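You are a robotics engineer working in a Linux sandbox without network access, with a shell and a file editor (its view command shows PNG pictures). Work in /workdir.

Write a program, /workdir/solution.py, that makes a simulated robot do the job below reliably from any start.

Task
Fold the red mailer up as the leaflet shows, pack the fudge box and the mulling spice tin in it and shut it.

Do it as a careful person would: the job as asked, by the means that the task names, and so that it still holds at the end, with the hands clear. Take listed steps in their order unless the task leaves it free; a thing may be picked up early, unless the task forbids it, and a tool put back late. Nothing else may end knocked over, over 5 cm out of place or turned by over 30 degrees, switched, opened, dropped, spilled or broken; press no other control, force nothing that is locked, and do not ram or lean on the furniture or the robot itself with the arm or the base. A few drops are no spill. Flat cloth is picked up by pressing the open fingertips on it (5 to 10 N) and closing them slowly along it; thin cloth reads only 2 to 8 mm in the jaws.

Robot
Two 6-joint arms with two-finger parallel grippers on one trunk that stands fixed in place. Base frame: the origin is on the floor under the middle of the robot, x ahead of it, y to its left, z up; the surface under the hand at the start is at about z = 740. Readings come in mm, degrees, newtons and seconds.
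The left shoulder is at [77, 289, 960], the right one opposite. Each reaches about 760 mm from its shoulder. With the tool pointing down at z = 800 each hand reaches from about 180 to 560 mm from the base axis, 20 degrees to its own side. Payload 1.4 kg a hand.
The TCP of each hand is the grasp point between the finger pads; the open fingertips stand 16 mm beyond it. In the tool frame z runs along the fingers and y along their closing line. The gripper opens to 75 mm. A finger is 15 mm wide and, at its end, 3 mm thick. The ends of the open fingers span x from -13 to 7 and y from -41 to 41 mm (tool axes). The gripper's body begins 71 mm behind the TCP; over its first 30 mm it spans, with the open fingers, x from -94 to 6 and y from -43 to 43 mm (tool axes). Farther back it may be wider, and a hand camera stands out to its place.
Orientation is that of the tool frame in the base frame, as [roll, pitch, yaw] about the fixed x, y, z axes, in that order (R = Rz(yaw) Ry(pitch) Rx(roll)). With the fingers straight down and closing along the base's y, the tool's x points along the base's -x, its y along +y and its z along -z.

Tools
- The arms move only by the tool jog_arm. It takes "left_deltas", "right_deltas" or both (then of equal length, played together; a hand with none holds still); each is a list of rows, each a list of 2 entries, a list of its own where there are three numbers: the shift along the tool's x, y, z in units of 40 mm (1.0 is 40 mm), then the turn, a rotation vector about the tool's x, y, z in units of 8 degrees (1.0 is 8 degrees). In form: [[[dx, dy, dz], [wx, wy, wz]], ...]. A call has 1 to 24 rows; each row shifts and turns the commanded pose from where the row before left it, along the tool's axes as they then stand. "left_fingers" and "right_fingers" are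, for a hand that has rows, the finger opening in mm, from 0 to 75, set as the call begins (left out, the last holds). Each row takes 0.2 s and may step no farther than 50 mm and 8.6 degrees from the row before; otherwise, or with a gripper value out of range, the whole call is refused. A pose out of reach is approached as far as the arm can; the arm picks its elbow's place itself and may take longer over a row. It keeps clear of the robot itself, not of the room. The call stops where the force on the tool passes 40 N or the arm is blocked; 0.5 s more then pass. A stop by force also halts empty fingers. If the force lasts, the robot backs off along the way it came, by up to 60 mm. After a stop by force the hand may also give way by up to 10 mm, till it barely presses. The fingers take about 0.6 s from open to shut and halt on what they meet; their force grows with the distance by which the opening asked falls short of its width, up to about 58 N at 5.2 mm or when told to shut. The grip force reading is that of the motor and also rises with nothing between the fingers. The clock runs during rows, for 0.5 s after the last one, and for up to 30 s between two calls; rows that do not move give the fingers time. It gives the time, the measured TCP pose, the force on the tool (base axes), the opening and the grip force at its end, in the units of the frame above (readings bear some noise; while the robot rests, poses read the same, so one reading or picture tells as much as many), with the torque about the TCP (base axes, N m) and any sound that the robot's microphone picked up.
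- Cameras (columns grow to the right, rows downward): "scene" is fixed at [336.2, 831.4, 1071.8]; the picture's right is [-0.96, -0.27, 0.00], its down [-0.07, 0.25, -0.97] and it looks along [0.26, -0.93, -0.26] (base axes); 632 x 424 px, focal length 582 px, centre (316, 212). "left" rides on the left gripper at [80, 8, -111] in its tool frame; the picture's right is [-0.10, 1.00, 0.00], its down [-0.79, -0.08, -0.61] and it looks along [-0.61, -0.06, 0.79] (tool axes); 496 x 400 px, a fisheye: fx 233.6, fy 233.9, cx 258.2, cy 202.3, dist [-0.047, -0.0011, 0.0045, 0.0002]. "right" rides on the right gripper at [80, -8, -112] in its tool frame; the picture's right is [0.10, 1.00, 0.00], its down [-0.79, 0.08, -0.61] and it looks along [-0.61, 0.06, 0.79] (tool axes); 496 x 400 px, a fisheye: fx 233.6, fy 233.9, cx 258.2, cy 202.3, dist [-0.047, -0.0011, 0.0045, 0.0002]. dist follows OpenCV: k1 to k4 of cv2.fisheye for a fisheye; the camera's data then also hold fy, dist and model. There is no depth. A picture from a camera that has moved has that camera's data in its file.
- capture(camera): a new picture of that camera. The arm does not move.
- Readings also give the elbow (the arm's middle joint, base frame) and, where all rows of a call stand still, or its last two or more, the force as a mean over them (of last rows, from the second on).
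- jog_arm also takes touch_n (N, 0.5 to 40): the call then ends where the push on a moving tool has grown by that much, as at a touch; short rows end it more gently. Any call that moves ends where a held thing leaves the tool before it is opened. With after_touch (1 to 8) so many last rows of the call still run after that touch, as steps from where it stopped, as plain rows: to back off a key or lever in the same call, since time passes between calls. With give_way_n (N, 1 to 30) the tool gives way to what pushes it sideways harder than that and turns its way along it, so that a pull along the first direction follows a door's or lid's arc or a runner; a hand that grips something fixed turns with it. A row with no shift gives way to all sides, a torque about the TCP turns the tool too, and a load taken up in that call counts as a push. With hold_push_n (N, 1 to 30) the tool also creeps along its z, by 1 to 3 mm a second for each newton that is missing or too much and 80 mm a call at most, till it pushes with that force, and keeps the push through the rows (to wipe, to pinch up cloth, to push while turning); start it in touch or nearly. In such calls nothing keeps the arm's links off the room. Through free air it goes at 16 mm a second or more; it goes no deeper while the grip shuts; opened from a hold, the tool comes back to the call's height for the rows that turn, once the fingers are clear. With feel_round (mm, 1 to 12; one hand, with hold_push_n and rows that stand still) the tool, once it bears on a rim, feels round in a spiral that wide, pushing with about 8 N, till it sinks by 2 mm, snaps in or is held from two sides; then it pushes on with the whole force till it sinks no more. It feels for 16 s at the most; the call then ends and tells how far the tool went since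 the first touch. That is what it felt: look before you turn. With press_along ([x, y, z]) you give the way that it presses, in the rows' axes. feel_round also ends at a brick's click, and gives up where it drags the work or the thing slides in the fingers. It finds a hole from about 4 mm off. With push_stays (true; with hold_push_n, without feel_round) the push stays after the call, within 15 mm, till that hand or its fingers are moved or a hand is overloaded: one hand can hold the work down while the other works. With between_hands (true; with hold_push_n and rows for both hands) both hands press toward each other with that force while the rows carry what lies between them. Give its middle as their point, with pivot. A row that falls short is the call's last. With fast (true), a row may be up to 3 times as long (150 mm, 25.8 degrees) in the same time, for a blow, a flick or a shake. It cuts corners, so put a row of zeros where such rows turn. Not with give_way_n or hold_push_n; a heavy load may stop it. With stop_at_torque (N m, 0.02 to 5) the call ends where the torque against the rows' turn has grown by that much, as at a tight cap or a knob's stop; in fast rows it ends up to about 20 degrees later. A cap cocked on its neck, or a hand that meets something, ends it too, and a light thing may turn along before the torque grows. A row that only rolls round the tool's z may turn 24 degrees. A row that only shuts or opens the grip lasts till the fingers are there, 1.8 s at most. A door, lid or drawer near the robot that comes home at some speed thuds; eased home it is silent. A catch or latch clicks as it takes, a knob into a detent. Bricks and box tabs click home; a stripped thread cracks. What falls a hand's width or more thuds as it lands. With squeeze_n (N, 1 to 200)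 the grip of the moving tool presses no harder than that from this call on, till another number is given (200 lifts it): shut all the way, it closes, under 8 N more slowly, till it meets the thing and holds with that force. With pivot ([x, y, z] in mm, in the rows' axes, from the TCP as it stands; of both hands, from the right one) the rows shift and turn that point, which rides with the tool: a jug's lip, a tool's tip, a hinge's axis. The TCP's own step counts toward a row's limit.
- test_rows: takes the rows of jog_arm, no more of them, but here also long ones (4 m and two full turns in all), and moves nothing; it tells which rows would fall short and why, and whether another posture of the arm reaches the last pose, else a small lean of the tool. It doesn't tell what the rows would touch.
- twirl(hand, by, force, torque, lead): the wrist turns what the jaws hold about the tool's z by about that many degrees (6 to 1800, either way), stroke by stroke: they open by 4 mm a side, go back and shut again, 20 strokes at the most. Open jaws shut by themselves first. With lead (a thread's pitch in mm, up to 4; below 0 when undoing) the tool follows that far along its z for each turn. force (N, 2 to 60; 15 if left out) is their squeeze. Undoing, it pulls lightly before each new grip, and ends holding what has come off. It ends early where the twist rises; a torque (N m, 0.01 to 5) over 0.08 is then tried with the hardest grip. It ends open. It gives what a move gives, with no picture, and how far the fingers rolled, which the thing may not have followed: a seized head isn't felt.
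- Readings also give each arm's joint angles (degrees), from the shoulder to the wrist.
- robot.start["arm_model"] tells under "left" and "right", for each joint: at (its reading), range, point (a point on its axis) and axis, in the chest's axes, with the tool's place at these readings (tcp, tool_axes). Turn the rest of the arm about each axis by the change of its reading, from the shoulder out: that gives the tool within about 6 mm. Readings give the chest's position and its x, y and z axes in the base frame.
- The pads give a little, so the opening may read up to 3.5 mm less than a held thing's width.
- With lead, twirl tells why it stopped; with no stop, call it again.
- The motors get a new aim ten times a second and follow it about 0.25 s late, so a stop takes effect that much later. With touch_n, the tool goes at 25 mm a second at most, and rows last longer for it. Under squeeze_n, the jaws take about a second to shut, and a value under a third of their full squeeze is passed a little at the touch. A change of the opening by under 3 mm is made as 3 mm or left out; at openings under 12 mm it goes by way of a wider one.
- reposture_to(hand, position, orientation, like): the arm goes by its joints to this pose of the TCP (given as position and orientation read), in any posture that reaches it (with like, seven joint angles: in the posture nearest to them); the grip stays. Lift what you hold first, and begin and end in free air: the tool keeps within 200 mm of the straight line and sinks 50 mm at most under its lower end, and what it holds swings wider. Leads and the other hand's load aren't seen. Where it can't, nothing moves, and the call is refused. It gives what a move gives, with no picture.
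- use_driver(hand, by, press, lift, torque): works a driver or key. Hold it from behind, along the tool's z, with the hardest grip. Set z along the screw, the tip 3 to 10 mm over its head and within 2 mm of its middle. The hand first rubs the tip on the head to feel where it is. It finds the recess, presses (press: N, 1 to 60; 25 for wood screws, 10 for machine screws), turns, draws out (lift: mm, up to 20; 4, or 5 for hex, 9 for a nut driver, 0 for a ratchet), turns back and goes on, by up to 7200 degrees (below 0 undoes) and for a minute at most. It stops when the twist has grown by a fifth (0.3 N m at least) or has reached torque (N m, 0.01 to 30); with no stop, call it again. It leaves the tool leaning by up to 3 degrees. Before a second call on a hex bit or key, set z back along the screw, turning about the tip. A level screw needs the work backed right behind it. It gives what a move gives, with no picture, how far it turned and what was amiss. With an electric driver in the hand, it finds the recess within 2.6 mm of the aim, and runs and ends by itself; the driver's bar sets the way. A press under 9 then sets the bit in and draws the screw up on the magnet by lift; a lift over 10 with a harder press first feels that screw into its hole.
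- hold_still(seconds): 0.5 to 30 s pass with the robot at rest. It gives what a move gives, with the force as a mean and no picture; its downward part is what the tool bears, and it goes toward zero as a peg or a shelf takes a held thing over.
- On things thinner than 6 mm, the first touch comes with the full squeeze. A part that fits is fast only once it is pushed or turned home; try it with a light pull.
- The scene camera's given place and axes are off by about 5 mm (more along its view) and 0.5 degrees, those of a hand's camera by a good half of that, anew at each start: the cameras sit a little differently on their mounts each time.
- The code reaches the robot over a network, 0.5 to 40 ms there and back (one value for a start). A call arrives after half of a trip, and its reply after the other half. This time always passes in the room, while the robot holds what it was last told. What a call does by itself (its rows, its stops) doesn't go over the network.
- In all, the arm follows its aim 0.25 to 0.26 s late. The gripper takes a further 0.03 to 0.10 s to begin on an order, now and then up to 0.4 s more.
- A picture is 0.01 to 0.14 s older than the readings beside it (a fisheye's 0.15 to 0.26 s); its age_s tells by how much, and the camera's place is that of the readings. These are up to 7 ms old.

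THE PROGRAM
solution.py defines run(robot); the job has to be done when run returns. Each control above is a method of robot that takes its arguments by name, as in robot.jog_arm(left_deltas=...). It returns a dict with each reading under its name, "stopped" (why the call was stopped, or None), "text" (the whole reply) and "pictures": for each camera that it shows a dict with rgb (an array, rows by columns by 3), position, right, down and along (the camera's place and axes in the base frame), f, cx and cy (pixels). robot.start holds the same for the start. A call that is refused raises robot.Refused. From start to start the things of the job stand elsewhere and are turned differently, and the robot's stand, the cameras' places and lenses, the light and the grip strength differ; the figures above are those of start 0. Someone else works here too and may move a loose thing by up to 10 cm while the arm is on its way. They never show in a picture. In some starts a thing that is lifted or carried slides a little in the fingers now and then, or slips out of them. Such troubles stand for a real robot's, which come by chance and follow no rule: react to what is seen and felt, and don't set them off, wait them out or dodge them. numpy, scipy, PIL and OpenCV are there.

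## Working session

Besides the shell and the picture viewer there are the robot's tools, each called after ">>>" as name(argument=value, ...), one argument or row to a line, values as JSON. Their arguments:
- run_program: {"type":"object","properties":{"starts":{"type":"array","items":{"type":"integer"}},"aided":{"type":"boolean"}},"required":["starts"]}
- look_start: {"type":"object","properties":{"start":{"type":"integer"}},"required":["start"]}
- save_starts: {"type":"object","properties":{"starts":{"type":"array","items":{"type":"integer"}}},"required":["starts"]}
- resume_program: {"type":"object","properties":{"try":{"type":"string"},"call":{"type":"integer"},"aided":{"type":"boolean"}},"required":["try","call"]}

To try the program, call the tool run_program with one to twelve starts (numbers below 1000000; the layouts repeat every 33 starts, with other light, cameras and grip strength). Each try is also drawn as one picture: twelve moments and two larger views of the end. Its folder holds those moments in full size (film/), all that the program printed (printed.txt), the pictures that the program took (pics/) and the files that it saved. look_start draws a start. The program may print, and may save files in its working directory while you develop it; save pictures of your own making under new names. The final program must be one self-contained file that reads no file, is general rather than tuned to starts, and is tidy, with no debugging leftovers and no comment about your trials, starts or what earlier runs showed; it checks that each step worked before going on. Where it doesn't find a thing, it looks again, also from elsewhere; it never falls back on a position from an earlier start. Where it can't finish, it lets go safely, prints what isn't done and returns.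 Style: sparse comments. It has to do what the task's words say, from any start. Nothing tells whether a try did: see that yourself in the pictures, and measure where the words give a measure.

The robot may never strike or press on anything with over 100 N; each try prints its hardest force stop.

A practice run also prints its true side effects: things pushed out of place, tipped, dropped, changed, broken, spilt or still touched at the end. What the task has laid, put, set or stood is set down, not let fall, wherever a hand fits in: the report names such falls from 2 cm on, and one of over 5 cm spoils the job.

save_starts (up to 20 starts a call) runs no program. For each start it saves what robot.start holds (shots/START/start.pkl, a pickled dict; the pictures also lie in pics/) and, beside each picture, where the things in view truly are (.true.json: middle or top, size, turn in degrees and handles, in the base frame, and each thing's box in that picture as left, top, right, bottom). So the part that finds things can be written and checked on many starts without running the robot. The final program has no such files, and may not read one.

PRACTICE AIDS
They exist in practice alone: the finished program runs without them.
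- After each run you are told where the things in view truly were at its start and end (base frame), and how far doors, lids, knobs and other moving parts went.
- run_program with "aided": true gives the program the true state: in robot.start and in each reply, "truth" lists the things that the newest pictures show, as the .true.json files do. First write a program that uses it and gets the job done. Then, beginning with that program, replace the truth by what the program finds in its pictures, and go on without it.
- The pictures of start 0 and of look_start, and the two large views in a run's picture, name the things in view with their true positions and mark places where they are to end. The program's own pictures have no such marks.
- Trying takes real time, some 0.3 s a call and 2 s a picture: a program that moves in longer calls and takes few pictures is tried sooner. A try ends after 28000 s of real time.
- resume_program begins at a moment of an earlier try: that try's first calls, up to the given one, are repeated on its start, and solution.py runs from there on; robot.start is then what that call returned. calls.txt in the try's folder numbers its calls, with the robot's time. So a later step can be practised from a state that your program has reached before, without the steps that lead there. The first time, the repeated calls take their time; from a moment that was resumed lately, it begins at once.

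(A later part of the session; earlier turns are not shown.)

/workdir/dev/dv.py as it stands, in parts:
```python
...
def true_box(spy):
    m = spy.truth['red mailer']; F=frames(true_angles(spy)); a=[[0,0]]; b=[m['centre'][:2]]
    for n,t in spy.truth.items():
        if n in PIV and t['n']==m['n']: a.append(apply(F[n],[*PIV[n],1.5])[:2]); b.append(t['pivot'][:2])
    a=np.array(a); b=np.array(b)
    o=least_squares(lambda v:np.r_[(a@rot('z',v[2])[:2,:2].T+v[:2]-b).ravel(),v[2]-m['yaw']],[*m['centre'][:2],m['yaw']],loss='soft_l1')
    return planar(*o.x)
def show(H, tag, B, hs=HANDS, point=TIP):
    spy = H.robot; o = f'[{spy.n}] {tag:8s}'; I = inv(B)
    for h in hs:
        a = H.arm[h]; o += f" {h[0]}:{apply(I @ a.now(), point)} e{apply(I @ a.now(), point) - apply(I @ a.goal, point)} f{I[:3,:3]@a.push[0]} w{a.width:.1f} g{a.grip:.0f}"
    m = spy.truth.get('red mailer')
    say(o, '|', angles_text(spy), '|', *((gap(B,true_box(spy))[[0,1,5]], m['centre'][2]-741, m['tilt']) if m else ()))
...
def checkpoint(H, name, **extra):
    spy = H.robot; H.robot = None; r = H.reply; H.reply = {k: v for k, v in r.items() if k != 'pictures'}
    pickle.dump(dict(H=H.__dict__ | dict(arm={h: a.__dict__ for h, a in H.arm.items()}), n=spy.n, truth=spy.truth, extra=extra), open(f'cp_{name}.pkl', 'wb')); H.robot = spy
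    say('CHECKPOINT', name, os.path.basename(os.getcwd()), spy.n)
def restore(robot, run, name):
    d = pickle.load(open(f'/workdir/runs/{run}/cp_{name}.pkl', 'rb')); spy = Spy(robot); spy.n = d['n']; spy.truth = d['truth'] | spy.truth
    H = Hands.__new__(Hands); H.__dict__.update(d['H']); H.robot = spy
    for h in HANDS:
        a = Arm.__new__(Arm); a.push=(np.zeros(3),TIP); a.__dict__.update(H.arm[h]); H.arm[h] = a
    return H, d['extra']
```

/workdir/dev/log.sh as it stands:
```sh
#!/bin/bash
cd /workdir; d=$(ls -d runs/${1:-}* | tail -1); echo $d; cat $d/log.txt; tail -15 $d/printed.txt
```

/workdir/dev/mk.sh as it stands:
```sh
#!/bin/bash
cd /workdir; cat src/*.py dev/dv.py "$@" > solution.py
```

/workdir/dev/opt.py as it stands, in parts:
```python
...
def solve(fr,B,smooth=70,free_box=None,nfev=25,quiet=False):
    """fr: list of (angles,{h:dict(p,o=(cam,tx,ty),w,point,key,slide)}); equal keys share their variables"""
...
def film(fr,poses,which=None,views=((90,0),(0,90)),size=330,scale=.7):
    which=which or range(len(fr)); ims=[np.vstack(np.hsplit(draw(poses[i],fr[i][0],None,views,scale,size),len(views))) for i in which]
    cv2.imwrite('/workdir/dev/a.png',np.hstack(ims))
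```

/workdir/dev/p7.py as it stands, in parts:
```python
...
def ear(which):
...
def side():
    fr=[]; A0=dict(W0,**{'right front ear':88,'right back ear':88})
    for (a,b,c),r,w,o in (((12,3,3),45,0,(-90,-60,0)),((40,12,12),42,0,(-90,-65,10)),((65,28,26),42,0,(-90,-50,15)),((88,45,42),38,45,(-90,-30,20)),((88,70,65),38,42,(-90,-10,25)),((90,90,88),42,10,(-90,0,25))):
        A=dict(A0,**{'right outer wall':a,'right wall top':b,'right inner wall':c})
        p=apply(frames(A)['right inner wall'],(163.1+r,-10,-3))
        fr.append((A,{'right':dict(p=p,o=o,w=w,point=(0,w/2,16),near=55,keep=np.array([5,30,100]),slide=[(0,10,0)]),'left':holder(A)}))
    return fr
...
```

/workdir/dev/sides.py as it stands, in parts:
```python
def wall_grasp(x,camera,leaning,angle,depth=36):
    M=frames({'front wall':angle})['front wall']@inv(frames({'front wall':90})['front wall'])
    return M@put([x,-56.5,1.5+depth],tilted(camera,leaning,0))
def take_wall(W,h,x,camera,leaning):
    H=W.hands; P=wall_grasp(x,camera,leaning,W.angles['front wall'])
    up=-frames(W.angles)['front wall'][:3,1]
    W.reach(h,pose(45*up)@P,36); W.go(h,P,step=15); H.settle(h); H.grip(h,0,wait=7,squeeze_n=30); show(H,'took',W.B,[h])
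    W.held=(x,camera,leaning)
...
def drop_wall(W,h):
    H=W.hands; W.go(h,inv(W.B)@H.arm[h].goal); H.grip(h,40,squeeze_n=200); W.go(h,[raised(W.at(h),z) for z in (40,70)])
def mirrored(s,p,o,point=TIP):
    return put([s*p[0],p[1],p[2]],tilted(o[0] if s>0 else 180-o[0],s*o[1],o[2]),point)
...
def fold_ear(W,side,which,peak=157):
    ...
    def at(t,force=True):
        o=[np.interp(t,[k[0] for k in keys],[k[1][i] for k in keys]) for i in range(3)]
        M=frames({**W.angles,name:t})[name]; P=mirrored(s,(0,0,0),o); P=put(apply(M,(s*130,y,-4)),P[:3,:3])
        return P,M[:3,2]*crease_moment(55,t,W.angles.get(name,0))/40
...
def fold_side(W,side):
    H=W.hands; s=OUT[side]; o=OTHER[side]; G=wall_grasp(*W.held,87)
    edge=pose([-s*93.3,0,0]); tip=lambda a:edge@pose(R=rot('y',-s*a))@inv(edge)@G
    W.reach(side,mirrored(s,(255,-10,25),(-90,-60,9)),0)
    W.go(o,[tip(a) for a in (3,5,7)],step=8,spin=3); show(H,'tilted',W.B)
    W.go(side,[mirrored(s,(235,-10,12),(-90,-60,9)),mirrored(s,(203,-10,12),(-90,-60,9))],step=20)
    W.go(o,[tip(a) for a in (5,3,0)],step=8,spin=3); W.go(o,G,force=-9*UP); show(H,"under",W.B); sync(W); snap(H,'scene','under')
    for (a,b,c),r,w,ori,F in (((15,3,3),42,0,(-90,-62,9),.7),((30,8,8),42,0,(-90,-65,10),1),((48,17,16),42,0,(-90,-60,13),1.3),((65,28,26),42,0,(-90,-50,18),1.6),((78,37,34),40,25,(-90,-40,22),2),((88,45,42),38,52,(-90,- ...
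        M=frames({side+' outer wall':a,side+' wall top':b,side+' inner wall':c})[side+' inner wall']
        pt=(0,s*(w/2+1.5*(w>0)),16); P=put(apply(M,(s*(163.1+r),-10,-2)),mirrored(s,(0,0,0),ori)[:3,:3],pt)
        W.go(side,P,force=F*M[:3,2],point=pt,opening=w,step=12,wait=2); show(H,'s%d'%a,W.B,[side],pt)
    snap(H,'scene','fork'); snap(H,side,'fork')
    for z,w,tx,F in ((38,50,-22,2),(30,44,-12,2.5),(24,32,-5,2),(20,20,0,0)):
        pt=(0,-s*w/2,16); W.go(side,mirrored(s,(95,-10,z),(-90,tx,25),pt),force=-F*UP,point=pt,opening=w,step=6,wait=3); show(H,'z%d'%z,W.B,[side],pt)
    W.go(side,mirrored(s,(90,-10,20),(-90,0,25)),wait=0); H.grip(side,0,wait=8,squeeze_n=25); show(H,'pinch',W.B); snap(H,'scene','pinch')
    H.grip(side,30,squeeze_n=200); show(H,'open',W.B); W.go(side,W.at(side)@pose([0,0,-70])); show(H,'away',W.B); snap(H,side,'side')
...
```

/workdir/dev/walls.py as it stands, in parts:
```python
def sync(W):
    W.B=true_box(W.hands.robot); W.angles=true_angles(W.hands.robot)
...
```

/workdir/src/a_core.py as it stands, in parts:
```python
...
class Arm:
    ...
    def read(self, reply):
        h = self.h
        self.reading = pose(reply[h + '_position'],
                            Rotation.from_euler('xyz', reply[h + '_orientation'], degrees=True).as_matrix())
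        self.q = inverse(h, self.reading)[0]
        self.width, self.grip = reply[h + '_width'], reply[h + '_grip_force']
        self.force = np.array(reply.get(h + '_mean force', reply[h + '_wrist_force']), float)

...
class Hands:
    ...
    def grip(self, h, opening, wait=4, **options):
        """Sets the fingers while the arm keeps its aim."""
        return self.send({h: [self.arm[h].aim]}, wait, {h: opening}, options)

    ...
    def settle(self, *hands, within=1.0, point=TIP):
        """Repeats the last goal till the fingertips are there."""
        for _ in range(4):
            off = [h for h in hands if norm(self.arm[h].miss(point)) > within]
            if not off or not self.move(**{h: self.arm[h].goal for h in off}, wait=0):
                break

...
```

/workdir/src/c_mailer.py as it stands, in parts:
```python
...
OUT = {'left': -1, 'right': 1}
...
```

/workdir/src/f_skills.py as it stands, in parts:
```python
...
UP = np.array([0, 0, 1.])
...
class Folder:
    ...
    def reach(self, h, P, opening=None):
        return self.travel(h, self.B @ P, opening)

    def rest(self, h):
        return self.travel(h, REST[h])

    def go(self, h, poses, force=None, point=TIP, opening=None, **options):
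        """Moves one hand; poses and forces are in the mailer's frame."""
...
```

```bash
cd /workdir
cat > dev/p8.py <<'EOF'
exec(open('/workdir/dev/p7.py').read().split("if __name__")[0])
W0={'front wall':91,'back wall':91,'left front ear':90,'left back ear':90}
def holder(A):
    return dict(p=(-90,10,14),o=(-90,0,37),key='hold',w=3,near=75,keep=np.array([2,2,100]),slide=[(0,3,0),(0,0,4)])
B=(430,0,-90); ims=[]
for fr in (ear('front'),ear('back'),side()):
    c,x,poses=solve(fr,B)
    film(fr,poses,[0,2,-1],views=((90,0),(0,90)),size=330,scale=.8); ims.append(cv2.imread('/workdir/dev/a.png'))
cv2.imwrite('/workdir/dev/a.png',ims[1])
EOF
python3 dev/p8.py
```

```text
cost 17.47 box [430.   0. -90.]
0 r p[130. -70.  37.] o[-94. -20.  13.] f3 | l p[-90.   9.  17.] o[-90.  -0.  39.] b6 
1 r p[126. -33.  36.] o[-89. -18.  18.] b12 | l p[-90.   9.  17.] o[-90.  -0.  39.] b6 
2 r p[100. -15.  36.] o[-95. -61. -10.] b6 t8 | l p[-90.   9.  17.] o[-90.  -0.  39.] b6 
3 r p[ 71. -18.  36.] o[-114.  -42.   30.] b6 f1 | l p[-90.   9.  17.] o[-90.  -0.  39.] b6 
4 r p[ 54. -34.  36.] o[-95. -34.   8.] b-2 f-2 | l p[-90.   9.  17.] o[-90.  -0.  39.] b6 
cost 17.56 box [430.   0. -90.]
0 r p[130.  71.  20.] o[-95. -45.  -9.] j8 f0 | l p[-90.   9.  17.] o[-90.   0.  40.] b6 
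1 r p[126.  34.  19.] o[-110.  -45.   10.] f3 | l p[-90.   9.  17.] o[-90.   0.  40.] b6 
2 r p[100.  15.  19.] o[-140.  -30.   20.] b14 | l p[-90.   9.  17.] o[-90.   0.  40.] b6 
3 r p[71. 18. 19.] o[-165.   -6.   22.] b4 f-0 a0 | l p[-90.   9.  17.] o[-90.   0.  40.] b6 
4 r p[54. 34. 19.] o[-143.    5.   43.] b-2 | l p[-90.   9.  17.] o[-90.   0.  40.] b6 other 18
cost 6.51 box [430.   0. -90.]
0 r p[206. -10.  26.] o[-90. -60.   1.]  | l p[-90.   9.  17.] o[-90.   0.  39.] b6 
1 r p[168. -10.  83.] o[-90. -64.  10.]  | l p[-90.   9.  17.] o[-90.   0.  39.] b6 
2 r p[103. -10. 104.] o[-90. -50.  15.]  | l p[-90.   9.  17.] o[-90.   0.  39.] b6 
3 r p[ 53. -22.  77.] o[-91. -38.  27.] b8 | l p[-90.   9.  17.] o[-90.   0.  39.] b6 
4 r p[ 58. -14.  44.] o[-92. -12.  29.] b9 | l p[-90.   9.  17.] o[-90.   0.  39.] b6 
5 r p[ 81. -13.  23.] o[-90.   0.  29.] b9 a22 | l p[-90.   9.  17.] o[-90.   0.  39.] b6 other 28
```

```bash
cd /workdir; cat >> dev/sides.py <<'EOF'
def take_ears(W,side):
    H=W.hands; s=OUT[side]; at=lambda y,z:mirrored(s,(90,y,z),(-90,0,38))
    W.reach(side,at(0,75),30)
    for y0,z0 in ((24,32),(11,30)):
        W.go(side,at(y0,z0),step=15); H.settle(side); H.grip(side,0,wait=8,squeeze_n=7); show(H,'nipped',W.B,[side])
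        W.go(side,at(10,15),force=-8*UP,step=4); show(H,'down',W.B,[side])
        if y0>20: W.go(side,W.at(side),force=0*UP,opening=24,squeeze_n=200); show(H,'let',W.B,[side])
    H.grip(side,0,wait=6,squeeze_n=45); show(H,'clamped',W.B,[side])
EOF
python3 - <<'EOF'
s=open('/workdir/dev/sides.py').read()
s=s.replace("G=wall_grasp(*W.held,87)","G=W.at(o)").replace("W.go(o,[tip(a) for a in (3,5,7)],step=8,spin=3)","W.go(o,[tip(a) for a in (3,5,7)],force=-4*UP,step=8,spin=3)").replace("W.go(o,[tip(a) for a in (5,3,0)],step=8,spin=3)","W.go(o,[tip(a) for a in (5,3,0)],force=-4*UP,step=8,spin=3)")
s=s.replace("(-90,-32,25),2.5)","(-90,-34,28),2.5)").replace("(-90,tx,25)","(-90,tx,29)").replace("(-90,0,25)","(-90,0,29)").replace("-10,","-14,").replace("-14,-10,","-10,")
open('/workdir/dev/sides.py','w').write(s)
EOF
grep -n "\-14," dev/sides.py | cut -c1-160
cat > dev/e13.py <<'EOF'
def run(robot):
    H,x=restore(robot,'032_start2','rears'); spy=H.robot; W=Folder(H,true_box(spy)); sync(W)
    W.rest('right'); drop_wall(W,'left'); sync(W); W.rest('left')
    take_wall(W,'right',40,0,-35); W.go('right',wall_grasp(*W.held,85),force=-6*UP); sync(W)
    fold_ear(W,'left','back'); sync(W)
    fold_ear(W,'left','front'); sync(W)
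    checkpoint(H,'ears',B=W.B)
    take_ears(W,'left'); sync(W); drop_wall(W,'right'); sync(W); show(H,'free',W.B)
    checkpoint(H,'clamped',B=W.B)
    fold_side(W,'right'); sync(W)
    checkpoint(H,'rside',B=W.B)
EOF
dev/mk.sh dev/flat.py dev/walls.py dev/sides.py dev/e13.py
```

```text
19:         'back':(18,[(-14,(-86,-63,3)),(40,(-114,-47,4)),(85,(-135,-31,18)),(125,(-145,-15,25)),(157,(-135,5,38))])}
35:    W.reach(side,mirrored(s,(255,-14,25),(-90,-60,9)),0)
37:    W.go(side,[mirrored(s,(235,-14,12),(-90,-60,9)),mirrored(s,(203,-14,12),(-90,-60,9))],step=20)
41:        pt=(0,s*(w/2+1.5*(w>0)),16); P=put(apply(M,(s*(163.1+r),-14,-2)),mirrored(s,(0,0,0),ori)[:3,:3],pt)
45:        pt=(0,-s*w/2,16); W.go(side,mirrored(s,(95,-14,z),(-90,tx,29),pt),force=-F*UP,point=pt,opening=w,step=6,wait=3); show(H,'z%d'%z,W.B,[side],pt)
46:    W.go(side,mirrored(s,(90,-14,20),(-90,0,29)),wait=0); H.grip(side,0,wait=8,squeeze_n=25); show(H,'pinch',W.B); snap(H,'scene','pinch')
51:    W.reach(side,at(150,t-14,14),0); W.go(side,at(80,t-14,14)); W.go(side,at(80,94,5),force=[0,-4,0],step=8); show(H,'upright',W.B,[side])
```

>>> resume_program(
  try="032_start2",
  call=192,
  aided=true,
)

```text
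start 2: the program ran to its end; ended at 429 s after 82 calls; force stops 0; side effects: gift box left front ear is still touched; gift box left back ear is still touched; picture: runs/036_start2/film.png
truly, at the start (base frame, mm): red mailer middle [394.0, 55.0, 741.0], turned -88.0 degrees; fudge box middle [485.0, 322.0, 749.0], turned 28.0 degrees; red mailer inside top [398.0, 55.0, 743.0], turned -88.0 degrees; mulling spice tin middle [320.0, -296.0, 749.0], turned -126.0 degrees; red mailer right front ear middle [312.0, -63.0, 741.0], turned to -0.0 degrees (shut 90.0, open 0.0); red mailer right inner wall middle [402.0, -139.0, 741.0], turned to 0.0 degrees (shut 90.0, open 0.0); red mailer right wall top middle [401.0, -105.0, 741.0], turned to 0.0 degrees (shut 90.0, open 0.0); red mailer right outer wall middle [399.0, -70.0, 741.0], turned to -0.0 degrees (shut 90.0, open 0.0); red mailer front wall middle [306.0, 51.0, 741.0], turned to 0.0 degrees (shut 90.0, open 0.0); red mailer right back ear middle [485.0, -56.0, 741.0], turned to 0.0 degrees (shut 90.0, open 0.0); red mailer back wall middle [482.0, 59.0, 741.0], turned to -0.0 degrees (shut 90.0, open 0.0); red mailer right lid wing middle [573.0, -43.0, 741.0], turned to 0.0 degrees (shut 90.0, open 0.0); red mailer left front ear middle [303.0, 166.0, 741.0], turned to -0.0 degrees (shut 90.0, open 0.0); red mailer left outer wall middle [389.0, 180.0, 741.0], turned to -0.0 degrees (shut 90.0, open 0.0); red mailer lid middle [568.0, 62.0, 741.0], turned to -0.0 degrees (shut 90.0, open 0.0); red mailer left inner wall middle [386.0, 249.0, 741.0], turned to 0.0 degrees (shut 90.0, open 0.0)
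truly, at the end (base frame, mm): red mailer middle [442.0, 19.0, 741.0], turned -87.0 degrees; fudge box middle [399.0, 430.0, 749.0], turned 1.0 degrees; red mailer inside top [446.0, 20.0, 743.0], turned -87.0 degrees; mulling spice tin middle [404.0, -431.0, 749.0], turned -179.0 degrees; red mailer left front ear middle [403.0, 107.0, 773.0], turned to 90.7 degrees (shut 90.0, open 0.0); red mailer left back ear middle [467.0, 111.0, 771.0], turned to 90.5 degrees (shut 90.0, open 0.0); red mailer left outer wall middle [435.0, 144.0, 742.0], turned to 0.6 degrees (shut 90.0, open 0.0); red mailer left wall top middle [433.0, 179.0, 742.0], turned to 0.0 degrees (shut 90.0, open 0.0); red mailer right front ear middle [413.0, -71.0, 773.0], turned to 93.4 degrees (shut 90.0, open 0.0); red mailer right inner wall middle [450.0, -121.0, 796.0], turned to 15.9 degrees (shut 90.0, open 0.0); red mailer front wall middle [383.0, 16.0, 773.0], turned to 86.3 degrees (shut 90.0, open 0.0); red mailer left inner wall middle [431.0, 213.0, 743.0], turned to -0.0 degrees (shut 90.0, open 0.0); red mailer right wall top middle [451.0, -133.0, 764.0], turned to 78.3 degrees (shut 90.0, open 0.0); red mailer back wall middle [497.0, 23.0, 773.0], turned to 92.4 degrees (shut 90.0, open 0.0); red mailer right outer wall middle [449.0, -104.0, 751.0], turned to 17.6 degrees (shut 90.0, open 0.0); red mailer left lid wing middle [488.0, 127.0, 860.0], turned to -0.0 degrees (shut 90.0, open 0.0)
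truly, parts that move: red mailer right front ear turns from 90 (shut) to 0 (open) degrees: -0 at the start, -0 to 93.7 on the way, 93.4 at the end; red mailer right inner wall turns from 90 (shut) to 0 (open) degrees: 0 at the start, -9.9 to 29.2 on the way, 15.9 at the end; red mailer right wall top turns from 90 (shut) to 0 (open) degrees: 0 at the start, -7.6 to 133.5 on the way, 78.3 at the end; red mailer right outer wall turns from 90 (shut) to 0 (open) degrees: -0 at the start, -0 to 76.3 on the way, 17.6 at the end; red mailer front wall turns from 90 (shut) to 0 (open) degrees: 0 at the start, 0 to 89.1 on the way, 86.3 at the end; red mailer right back ear turns from 90 (shut) to 0 (open) degrees: 0 at the start, 0 to 91.1 on the way, 91.1 at the end; red mailer back wall turns from 90 (shut) to 0 (open) degrees: -0 at the start, -0 to 92.4 on the way, 92.4 at the end; red mailer right lid wing turns from 90 (shut) to 0 (open) degrees: 0 at the start, 0 to 1 on the way, 1 at the end
```

```bash
cd /workdir; dev/log.sh | grep -v "] e[1468][0-9] \|e105\|e125" | sed 's/ L=-1?*//; s/ l[iot]=1?*//g; s/ r[iot]=1?* / /g' | cut -c1-260
```

```text
runs/036_start2
[201] took     r:[ 39.4 -62.5  37.8] e[-0.6  1.4  1.1] f[0. 0. 0.] w2.7 g29 | B=64 F=78 lbe=-4 lfe=-1 rbe=86 rfe=94 rt=1 | [-0.2  1.   0.1] 1.0 0
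[204] ready    l:[-126.6   78.4    9.7] e[ 0.3 -0.7 -0.7] f[0. 0. 0.] w0.0 g44 r:[ 38.8 -59.2  38.6] e[ 0.6 -0.7  1.2] f[ 0.  0. -6.] w2.7 g29 | B=64 F=85 lbe=-3 lfe=-1 rbe=86 rfe=94 rt=1 | [0.1 0.1 0. ] 1.0 0
[211] e142     l:[-54.3  45.   36.3] e[7.6 6.5 5.8] f[ 1.8  2.1 -1. ] w0.0 g45 | B=68 F=85 lbe=151 lfe=-1 rbe=86 rfe=94 ro=1 | [-0.1 -0.2  0.2] 0.0 0
[212] e157     l:[-52.1  54.5  31.4] e[3.2 8.5 4.6] f[ 1.3  2.6 -1.3] w0.0 g45 | B=64 F=85 lbe=162 lfe=-1 rbe=86 rfe=94 ro=1 | [-0.1  0.1  0.1] 0.0 0
[214] insist   l:[-55.2  46.6  27.1] e[0.2 0.7 0.3] f[ 0.1  0.2 -0.1] w0.0 g44 r:[ 38.8 -59.2  38.6] e[ 0.6 -0.6  1.2] f[ 0.  0. -6.] w2.7 g30 | B=64 F=85 lbe=154 lfe=-1 rbe=86 rfe=94 ro=1 | [0.  0.1 0.1] 0.0 0
[216] done     l:[-68.   30.   75.2] e[ -9.5 -11.8 -13.7] f[0. 0. 0.] w0.0 g45 r:[ 38.8 -59.1  38.6] e[ 0.6 -0.5  1.2] f[ 0.  0. -6.] w2.7 g30 | B=63 F=85 lbe=87 lfe=-1 rbe=86 rfe=94 ro=1 | [0.1 0.  0. ] 0.0 0
[218] ready    l:[-127.9  -71.1   35.6] e[-0.1  2.4  0.4] f[0. 0. 0.] w0.0 g45 r:[ 38.6 -59.1  38.6] e[ 0.6 -0.5  1.2] f[ 0.  0. -6.] w2.7 g30 | B=63 F=85 lbe=87 lfe=4 rbe=86 rfe=94 ro=1 | [ 0.  0. -0.] 0.0 0
[225] e142     l:[-55.2 -39.1  38.2] e[ 6.7 -8.6 -0.5] f[ 1.8 -2.3 -0.2] w0.0 g44 | B=64 F=85 lbe=87 lfe=164 rbe=86 rfe=94 ro=1 | [ 0.5  0.7 -0.5] 0.0 0
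[226] e157     l:[-52.6 -43.6  37.5] e[ 2.8 -4.9 -0.5] f[ 1.3 -2.9 -0.2] w0.0 g45 | B=64 F=85 lbe=87 lfe=172 rbe=86 rfe=94 ro=1 | [ 0.3  0.4 -0.3] 0.0 0
[230] insist   l:[-53.8 -37.7  37.7] e[ 1.5  1.1 -0.4] f[ 0.2 -0.6 -0. ] w0.0 g44 r:[ 38.8 -58.9  38.7] e[ 0.8 -0.3  1.3] f[ 0.  0. -6.] w2.7 g29 | B=64 F=85 lbe=87 lfe=164 rbe=86 rfe=94 ro=1 | [ 0.3  0.5 -0.3] 0.0 0
[232] done     l:[-57.3 -31.5  97.1] e[ 1.2  2.7 -1.3] f[0. 0. 0.] w0.0 g44 r:[ 38.8 -58.9  38.7] e[ 0.8 -0.3  1.3] f[ 0.  0. -6.] w2.7 g30 | B=64 F=85 lbe=87 lfe=96 rbe=86 rfe=94 ro=1 | [ 0.4  0.5 -0.3] 0.0 0
CHECKPOINT ears 036_start2 232
[239] nipped   l:[-88.9  27.   34.9] e[1.1 3.  2.9] f[0. 0. 0.] w2.7 g8 | B=64 F=85 lbe=90 lfe=96 rbe=86 rfe=94 ro=1 | [ 0.  0. -0.] 0.0 0
[240] down     l:[-85.3  20.8  26.5] e[ 4.7 10.8 11.5] f[ 0.  0. -8.] w2.7 g9 | B=74 F=86 lbe=92 lfe=99 rbe=86 rfe=94 ro=1 | [-0.  -0.1 -0. ] 0.0 0
[241] let      l:[-88.5  20.6  26. ] e[-3.2 -0.2 -0.4] f[0. 0. 0.] w23.8 g0 | B=74 F=86 lbe=87 lfe=97 rbe=86 rfe=94 ro=1 | [-0. -0. -0.] 0.0 0
[245] nipped   l:[-91.    9.6  29. ] e[-1.  -1.4 -1. ] f[0. 0. 0.] w2.7 g9 | B=74 F=86 lbe=89 lfe=89 rbe=86 rfe=94 ro=1 | [-0.2 -0.  -0. ] 0.0 0
[246] down     l:[-90.    4.4   9.8] e[-0.  -5.6 -5.2] f[ 0.  0. -8.] w3.0 g5 | B=92 F=86 lbe=89 lfe=89 rbe=86 rfe=94 rt=1 | [ 0.1 -0.2 -0.1] 0.0 0
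[247] clamped  l:[-90.1   4.4   9.5] e[-0.1 -5.6 -5.5] f[ 0.  0. -8.] w2.2 g58 | B=92 F=86 lbe=89 lfe=89 rbe=86 rfe=94 rt=1 | [ 0.1 -0.2 -0.1] 0.0 0
[250] free     l:[-90.2   4.5   9.5] e[-0.1 -5.5 -5.5] f[ 0.  0. -8.] w2.2 g58 r:[ 37.7 -55.8 112.3] e[0.6 3.3 3.5] f[0. 0. 0.] w39.7 g0 | B=92 F=86 lbe=89 lfe=89 rbe=86 rfe=94 rt=1? | [0. 0. 0.] 0.0 0
CHECKPOINT clamped 036_start2 250
[252] tilted   l:[-91.5   3.4   9.7] e[-0.2 -1.  -0.1] f[ 0.  0. -4.] w2.2 g58 r:[255.9 -14.3  24.8] e[ 0.9 -0.3 -0.2] f[0. 0. 0.] w0.0 g45 | B=92 F=86 lbe=89 lfe=89 lo=7 rbe=86? rfe=94? rt=1 | [-1.2 -0.5 -0.4] 11.0 7
[255] under    l:[-88.8   3.9   9.5] e[ 1.4 -0.6  0. ] f[ 0.  0. -9.] w2.2 g58 r:[202.7 -15.    9.7] e[-0.3 -1.  -2.3] f[0. 0. 0.] w0.0 g45 | B=92 F=86 lbe=90 lfe=90 rbe=86? rfe=94 ri=4 ro=6 rt=5 | [ 0.1 -0.  -0.2] 1.0 0
[257] s15      r:[201.2 -14.2  30. ] e[ 0.2 -0.2 -1.7] f[-0.3  0.   0.7] w0.0 g44 | B=92 F=86 lbe=90 lfe=90 rbe=86? rfe=94 ri=7 ro=10 rt=8 | [-0.1  0.   0. ] 1.0 1
[258] s30      r:[184.8 -14.1  63.5] e[-0.2 -0.1 -1.5] f[-0.7  0.   0.7] w0.0 g44 | B=92 F=86 lbe=90 lfe=90 rbe=86? rfe=94 ri=8 ro=26 rt=9 | [-0.2  0.1 -0. ] 1.0 1
[259] s48      r:[147.6 -13.7  95.7] e[-0.7  0.3  0.2] f[-1.3 -0.   0.2] w0.0 g45 | B=92? F=86 lbe=90 lfe=90 rbe=88 rfe=94 ri=6 ro=54 rt=8 | [-0.2  0.2 -0. ] 1.0 0
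[260] s65      r:[117.  -11.7  90.9] e[ 14.7   2.3 -12.9] f[-1.4  0.  -0.8] w0.0 g44 | B=92? F=86 lbe=90 lfe=90 rbe=89 rfe=94 ri=-10 ro=76 rt=-8 | [-0.9  0.3  0.1] 3.0 1
[261] s78      r:[107.7  -2.1  80.8] e[ 36.6  11.9 -12.1] f[-1.  -0.  -1.7] w24.3 g0 | B=92? F=86 lbe=90 lfe=91 rbe=89 rfe=94 ri=5 ro=64 rt=5 | [-17.4   5.2   1. ] 0.0 0
[262] s88      r:[101.5  11.1  70.5] e[48.2 25.1 -5.7] f[-0.2 -0.  -2.5] w51.0 g0 | B=92? F=86 lbe=90 lfe=90 rbe=89 rfe=94 ri=14 ro=56 rt=14 | [-27.8  10.6   2.3] 0.0 0
[265] z38      r:[157.8  17.4  50.1] e[62.8 31.4 12.1] f[ 0.  0. -2.] w50.5 g0 | B=92 F=86 lbe=90 lfe=90 rbe=89 rfe=94 ri=29 ro=46 rt=17 | [-35.7  14.5   3.8] 0.0 0
[266] z30      r:[134.5   6.5  38.1] e[39.5 20.5  8.1] f[ 0.   0.  -2.5] w43.2 g0 | B=92? F=86 lbe=90 lfe=90 rbe=89 rfe=94 ri=26 rw=1 ro=16 rt=111 | [-33.4  13.3   3.5] 0.0 0
[267] z24      r:[115.   -2.1  28. ] e[20.  11.9  4. ] f[ 0.  0. -2.] w31.9 g0 | B=92 F=86 lbe=90 lfe=90 rbe=90 rfe=94 ri=28 rw=1? ro=3 rt=129 | [-31.5  13.    3.5] 0.0 0
[268] z20      r:[105.   -3.2  26.9] e[10.  10.8  6.9] f[0. 0. 0.] w19.7 g0 | B=92 F=86 lbe=90 lfe=90 rbe=90 rfe=94 ri=28 rw=1? rt=131 | [-29.7  12.5   3.4] 0.0 0
[270] pinch    l:[-113.     9.4    9.2] e[-22.7   5.3  -0.3] f[ 0.  0. -9.] w2.4 g58 r:[88.3 -5.8 24.6] e[-1.7  8.2  4.6] f[0. 0. 0.] w0.0 g44 | B=92 F=86 lbe=90 lfe=91 rbe=90 rfe=93 ri=28 rw=1? rt=132 | [-28.4  12.    3.5] 0.0 0
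[272] open     l:[-113.     9.3    9.1] e[-22.7   5.2  -0.4] f[ 0.  0. -9.] w2.4 g58 r:[102.6  -6.4  24.9] e[12.6  7.6  4.9] f[0. 0. 0.] w29.7 g0 | B=92 F=86 lbe=90 lfe=91 rbe=91 rfe=93 ri=26 rw=1? rt=134 | [-28.4  12.    3.5] 0.0 0
[273] away     l:[-106.3    7.5    9. ] e[-16.    3.4  -0.5] f[ 0.  0. -9.] w2.4 g58 r:[ 96.6 -49.6  81.6] e[-1.8 -6.9 -3. ] f[0. 0. 0.] w30.0 g0 | B=92 F=86 lbe=90 lfe=91 rbe=91? rfe=93 ri=16 rw=1? ro=18 rt=78 | [-20.7   9.1   2.9] 0.0 0
CHECKPOINT rside 036_start2 274
```

```bash
cd /workdir; ls; ls dev src; wc -l src/*.py dev/*.py
```

```text
dev
pics
runs
shots
solution.py
src
start0
dev:
a.png
cal.pkl
dv.py
e1.py
e10.py
e11.py
e12.py
e13.py
e2.py
e3.py
e4.py
e5.py
e6.py
e7.py
e8.py
e9.py
ex.py
flat.py
lib.py
log.sh
mk.sh
mont.py
opt.py
p1.py
p2.py
p3.py
p4.py
p5.py
p6.py
p7.py
p8.py
pl.py
sides.py
t1.py
t2.py
t3.py
t4.py
t5.py
t6.py
t7.py
t8.py
t9.py
v.py
vis.py
walls.py

src:
a_core.py
b_shapes.py
c_mailer.py
f_skills.py
  429 src/a_core.py
   67 src/b_shapes.py
   56 src/c_mailer.py
  210 src/f_skills.py
   53 dev/dv.py
   11 dev/e1.py
    9 dev/e10.py
    8 dev/e11.py
    6 dev/e12.py
   11 dev/e13.py
   21 dev/e2.py
   26 dev/e3.py
   16 dev/e4.py
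   22 dev/e5.py
   19 dev/e6.py
    9 dev/e7.py
   35 dev/e8.py
    4 dev/e9.py
   30 dev/ex.py
   75 dev/flat.py
  126 dev/lib.py
   10 dev/mont.py
   62 dev/opt.py
   15 dev/p1.py
   14 dev/p2.py
    9 dev/p3.py
   23 dev/p4.py
   19 dev/p5.py
   19 dev/p6.py
   27 dev/p7.py
    9 dev/p8.py
   49 dev/pl.py
   60 dev/sides.py
    9 dev/t1.py
   27 dev/t2.py
   26 dev/t3.py
   21 dev/t4.py
   40 dev/t5.py
   14 dev/t6.py
   20 dev/t7.py
   16 dev/t8.py
   10 dev/t9.py
   18 dev/v.py
   44 dev/vis.py
   35 dev/walls.py
 1839 total
```

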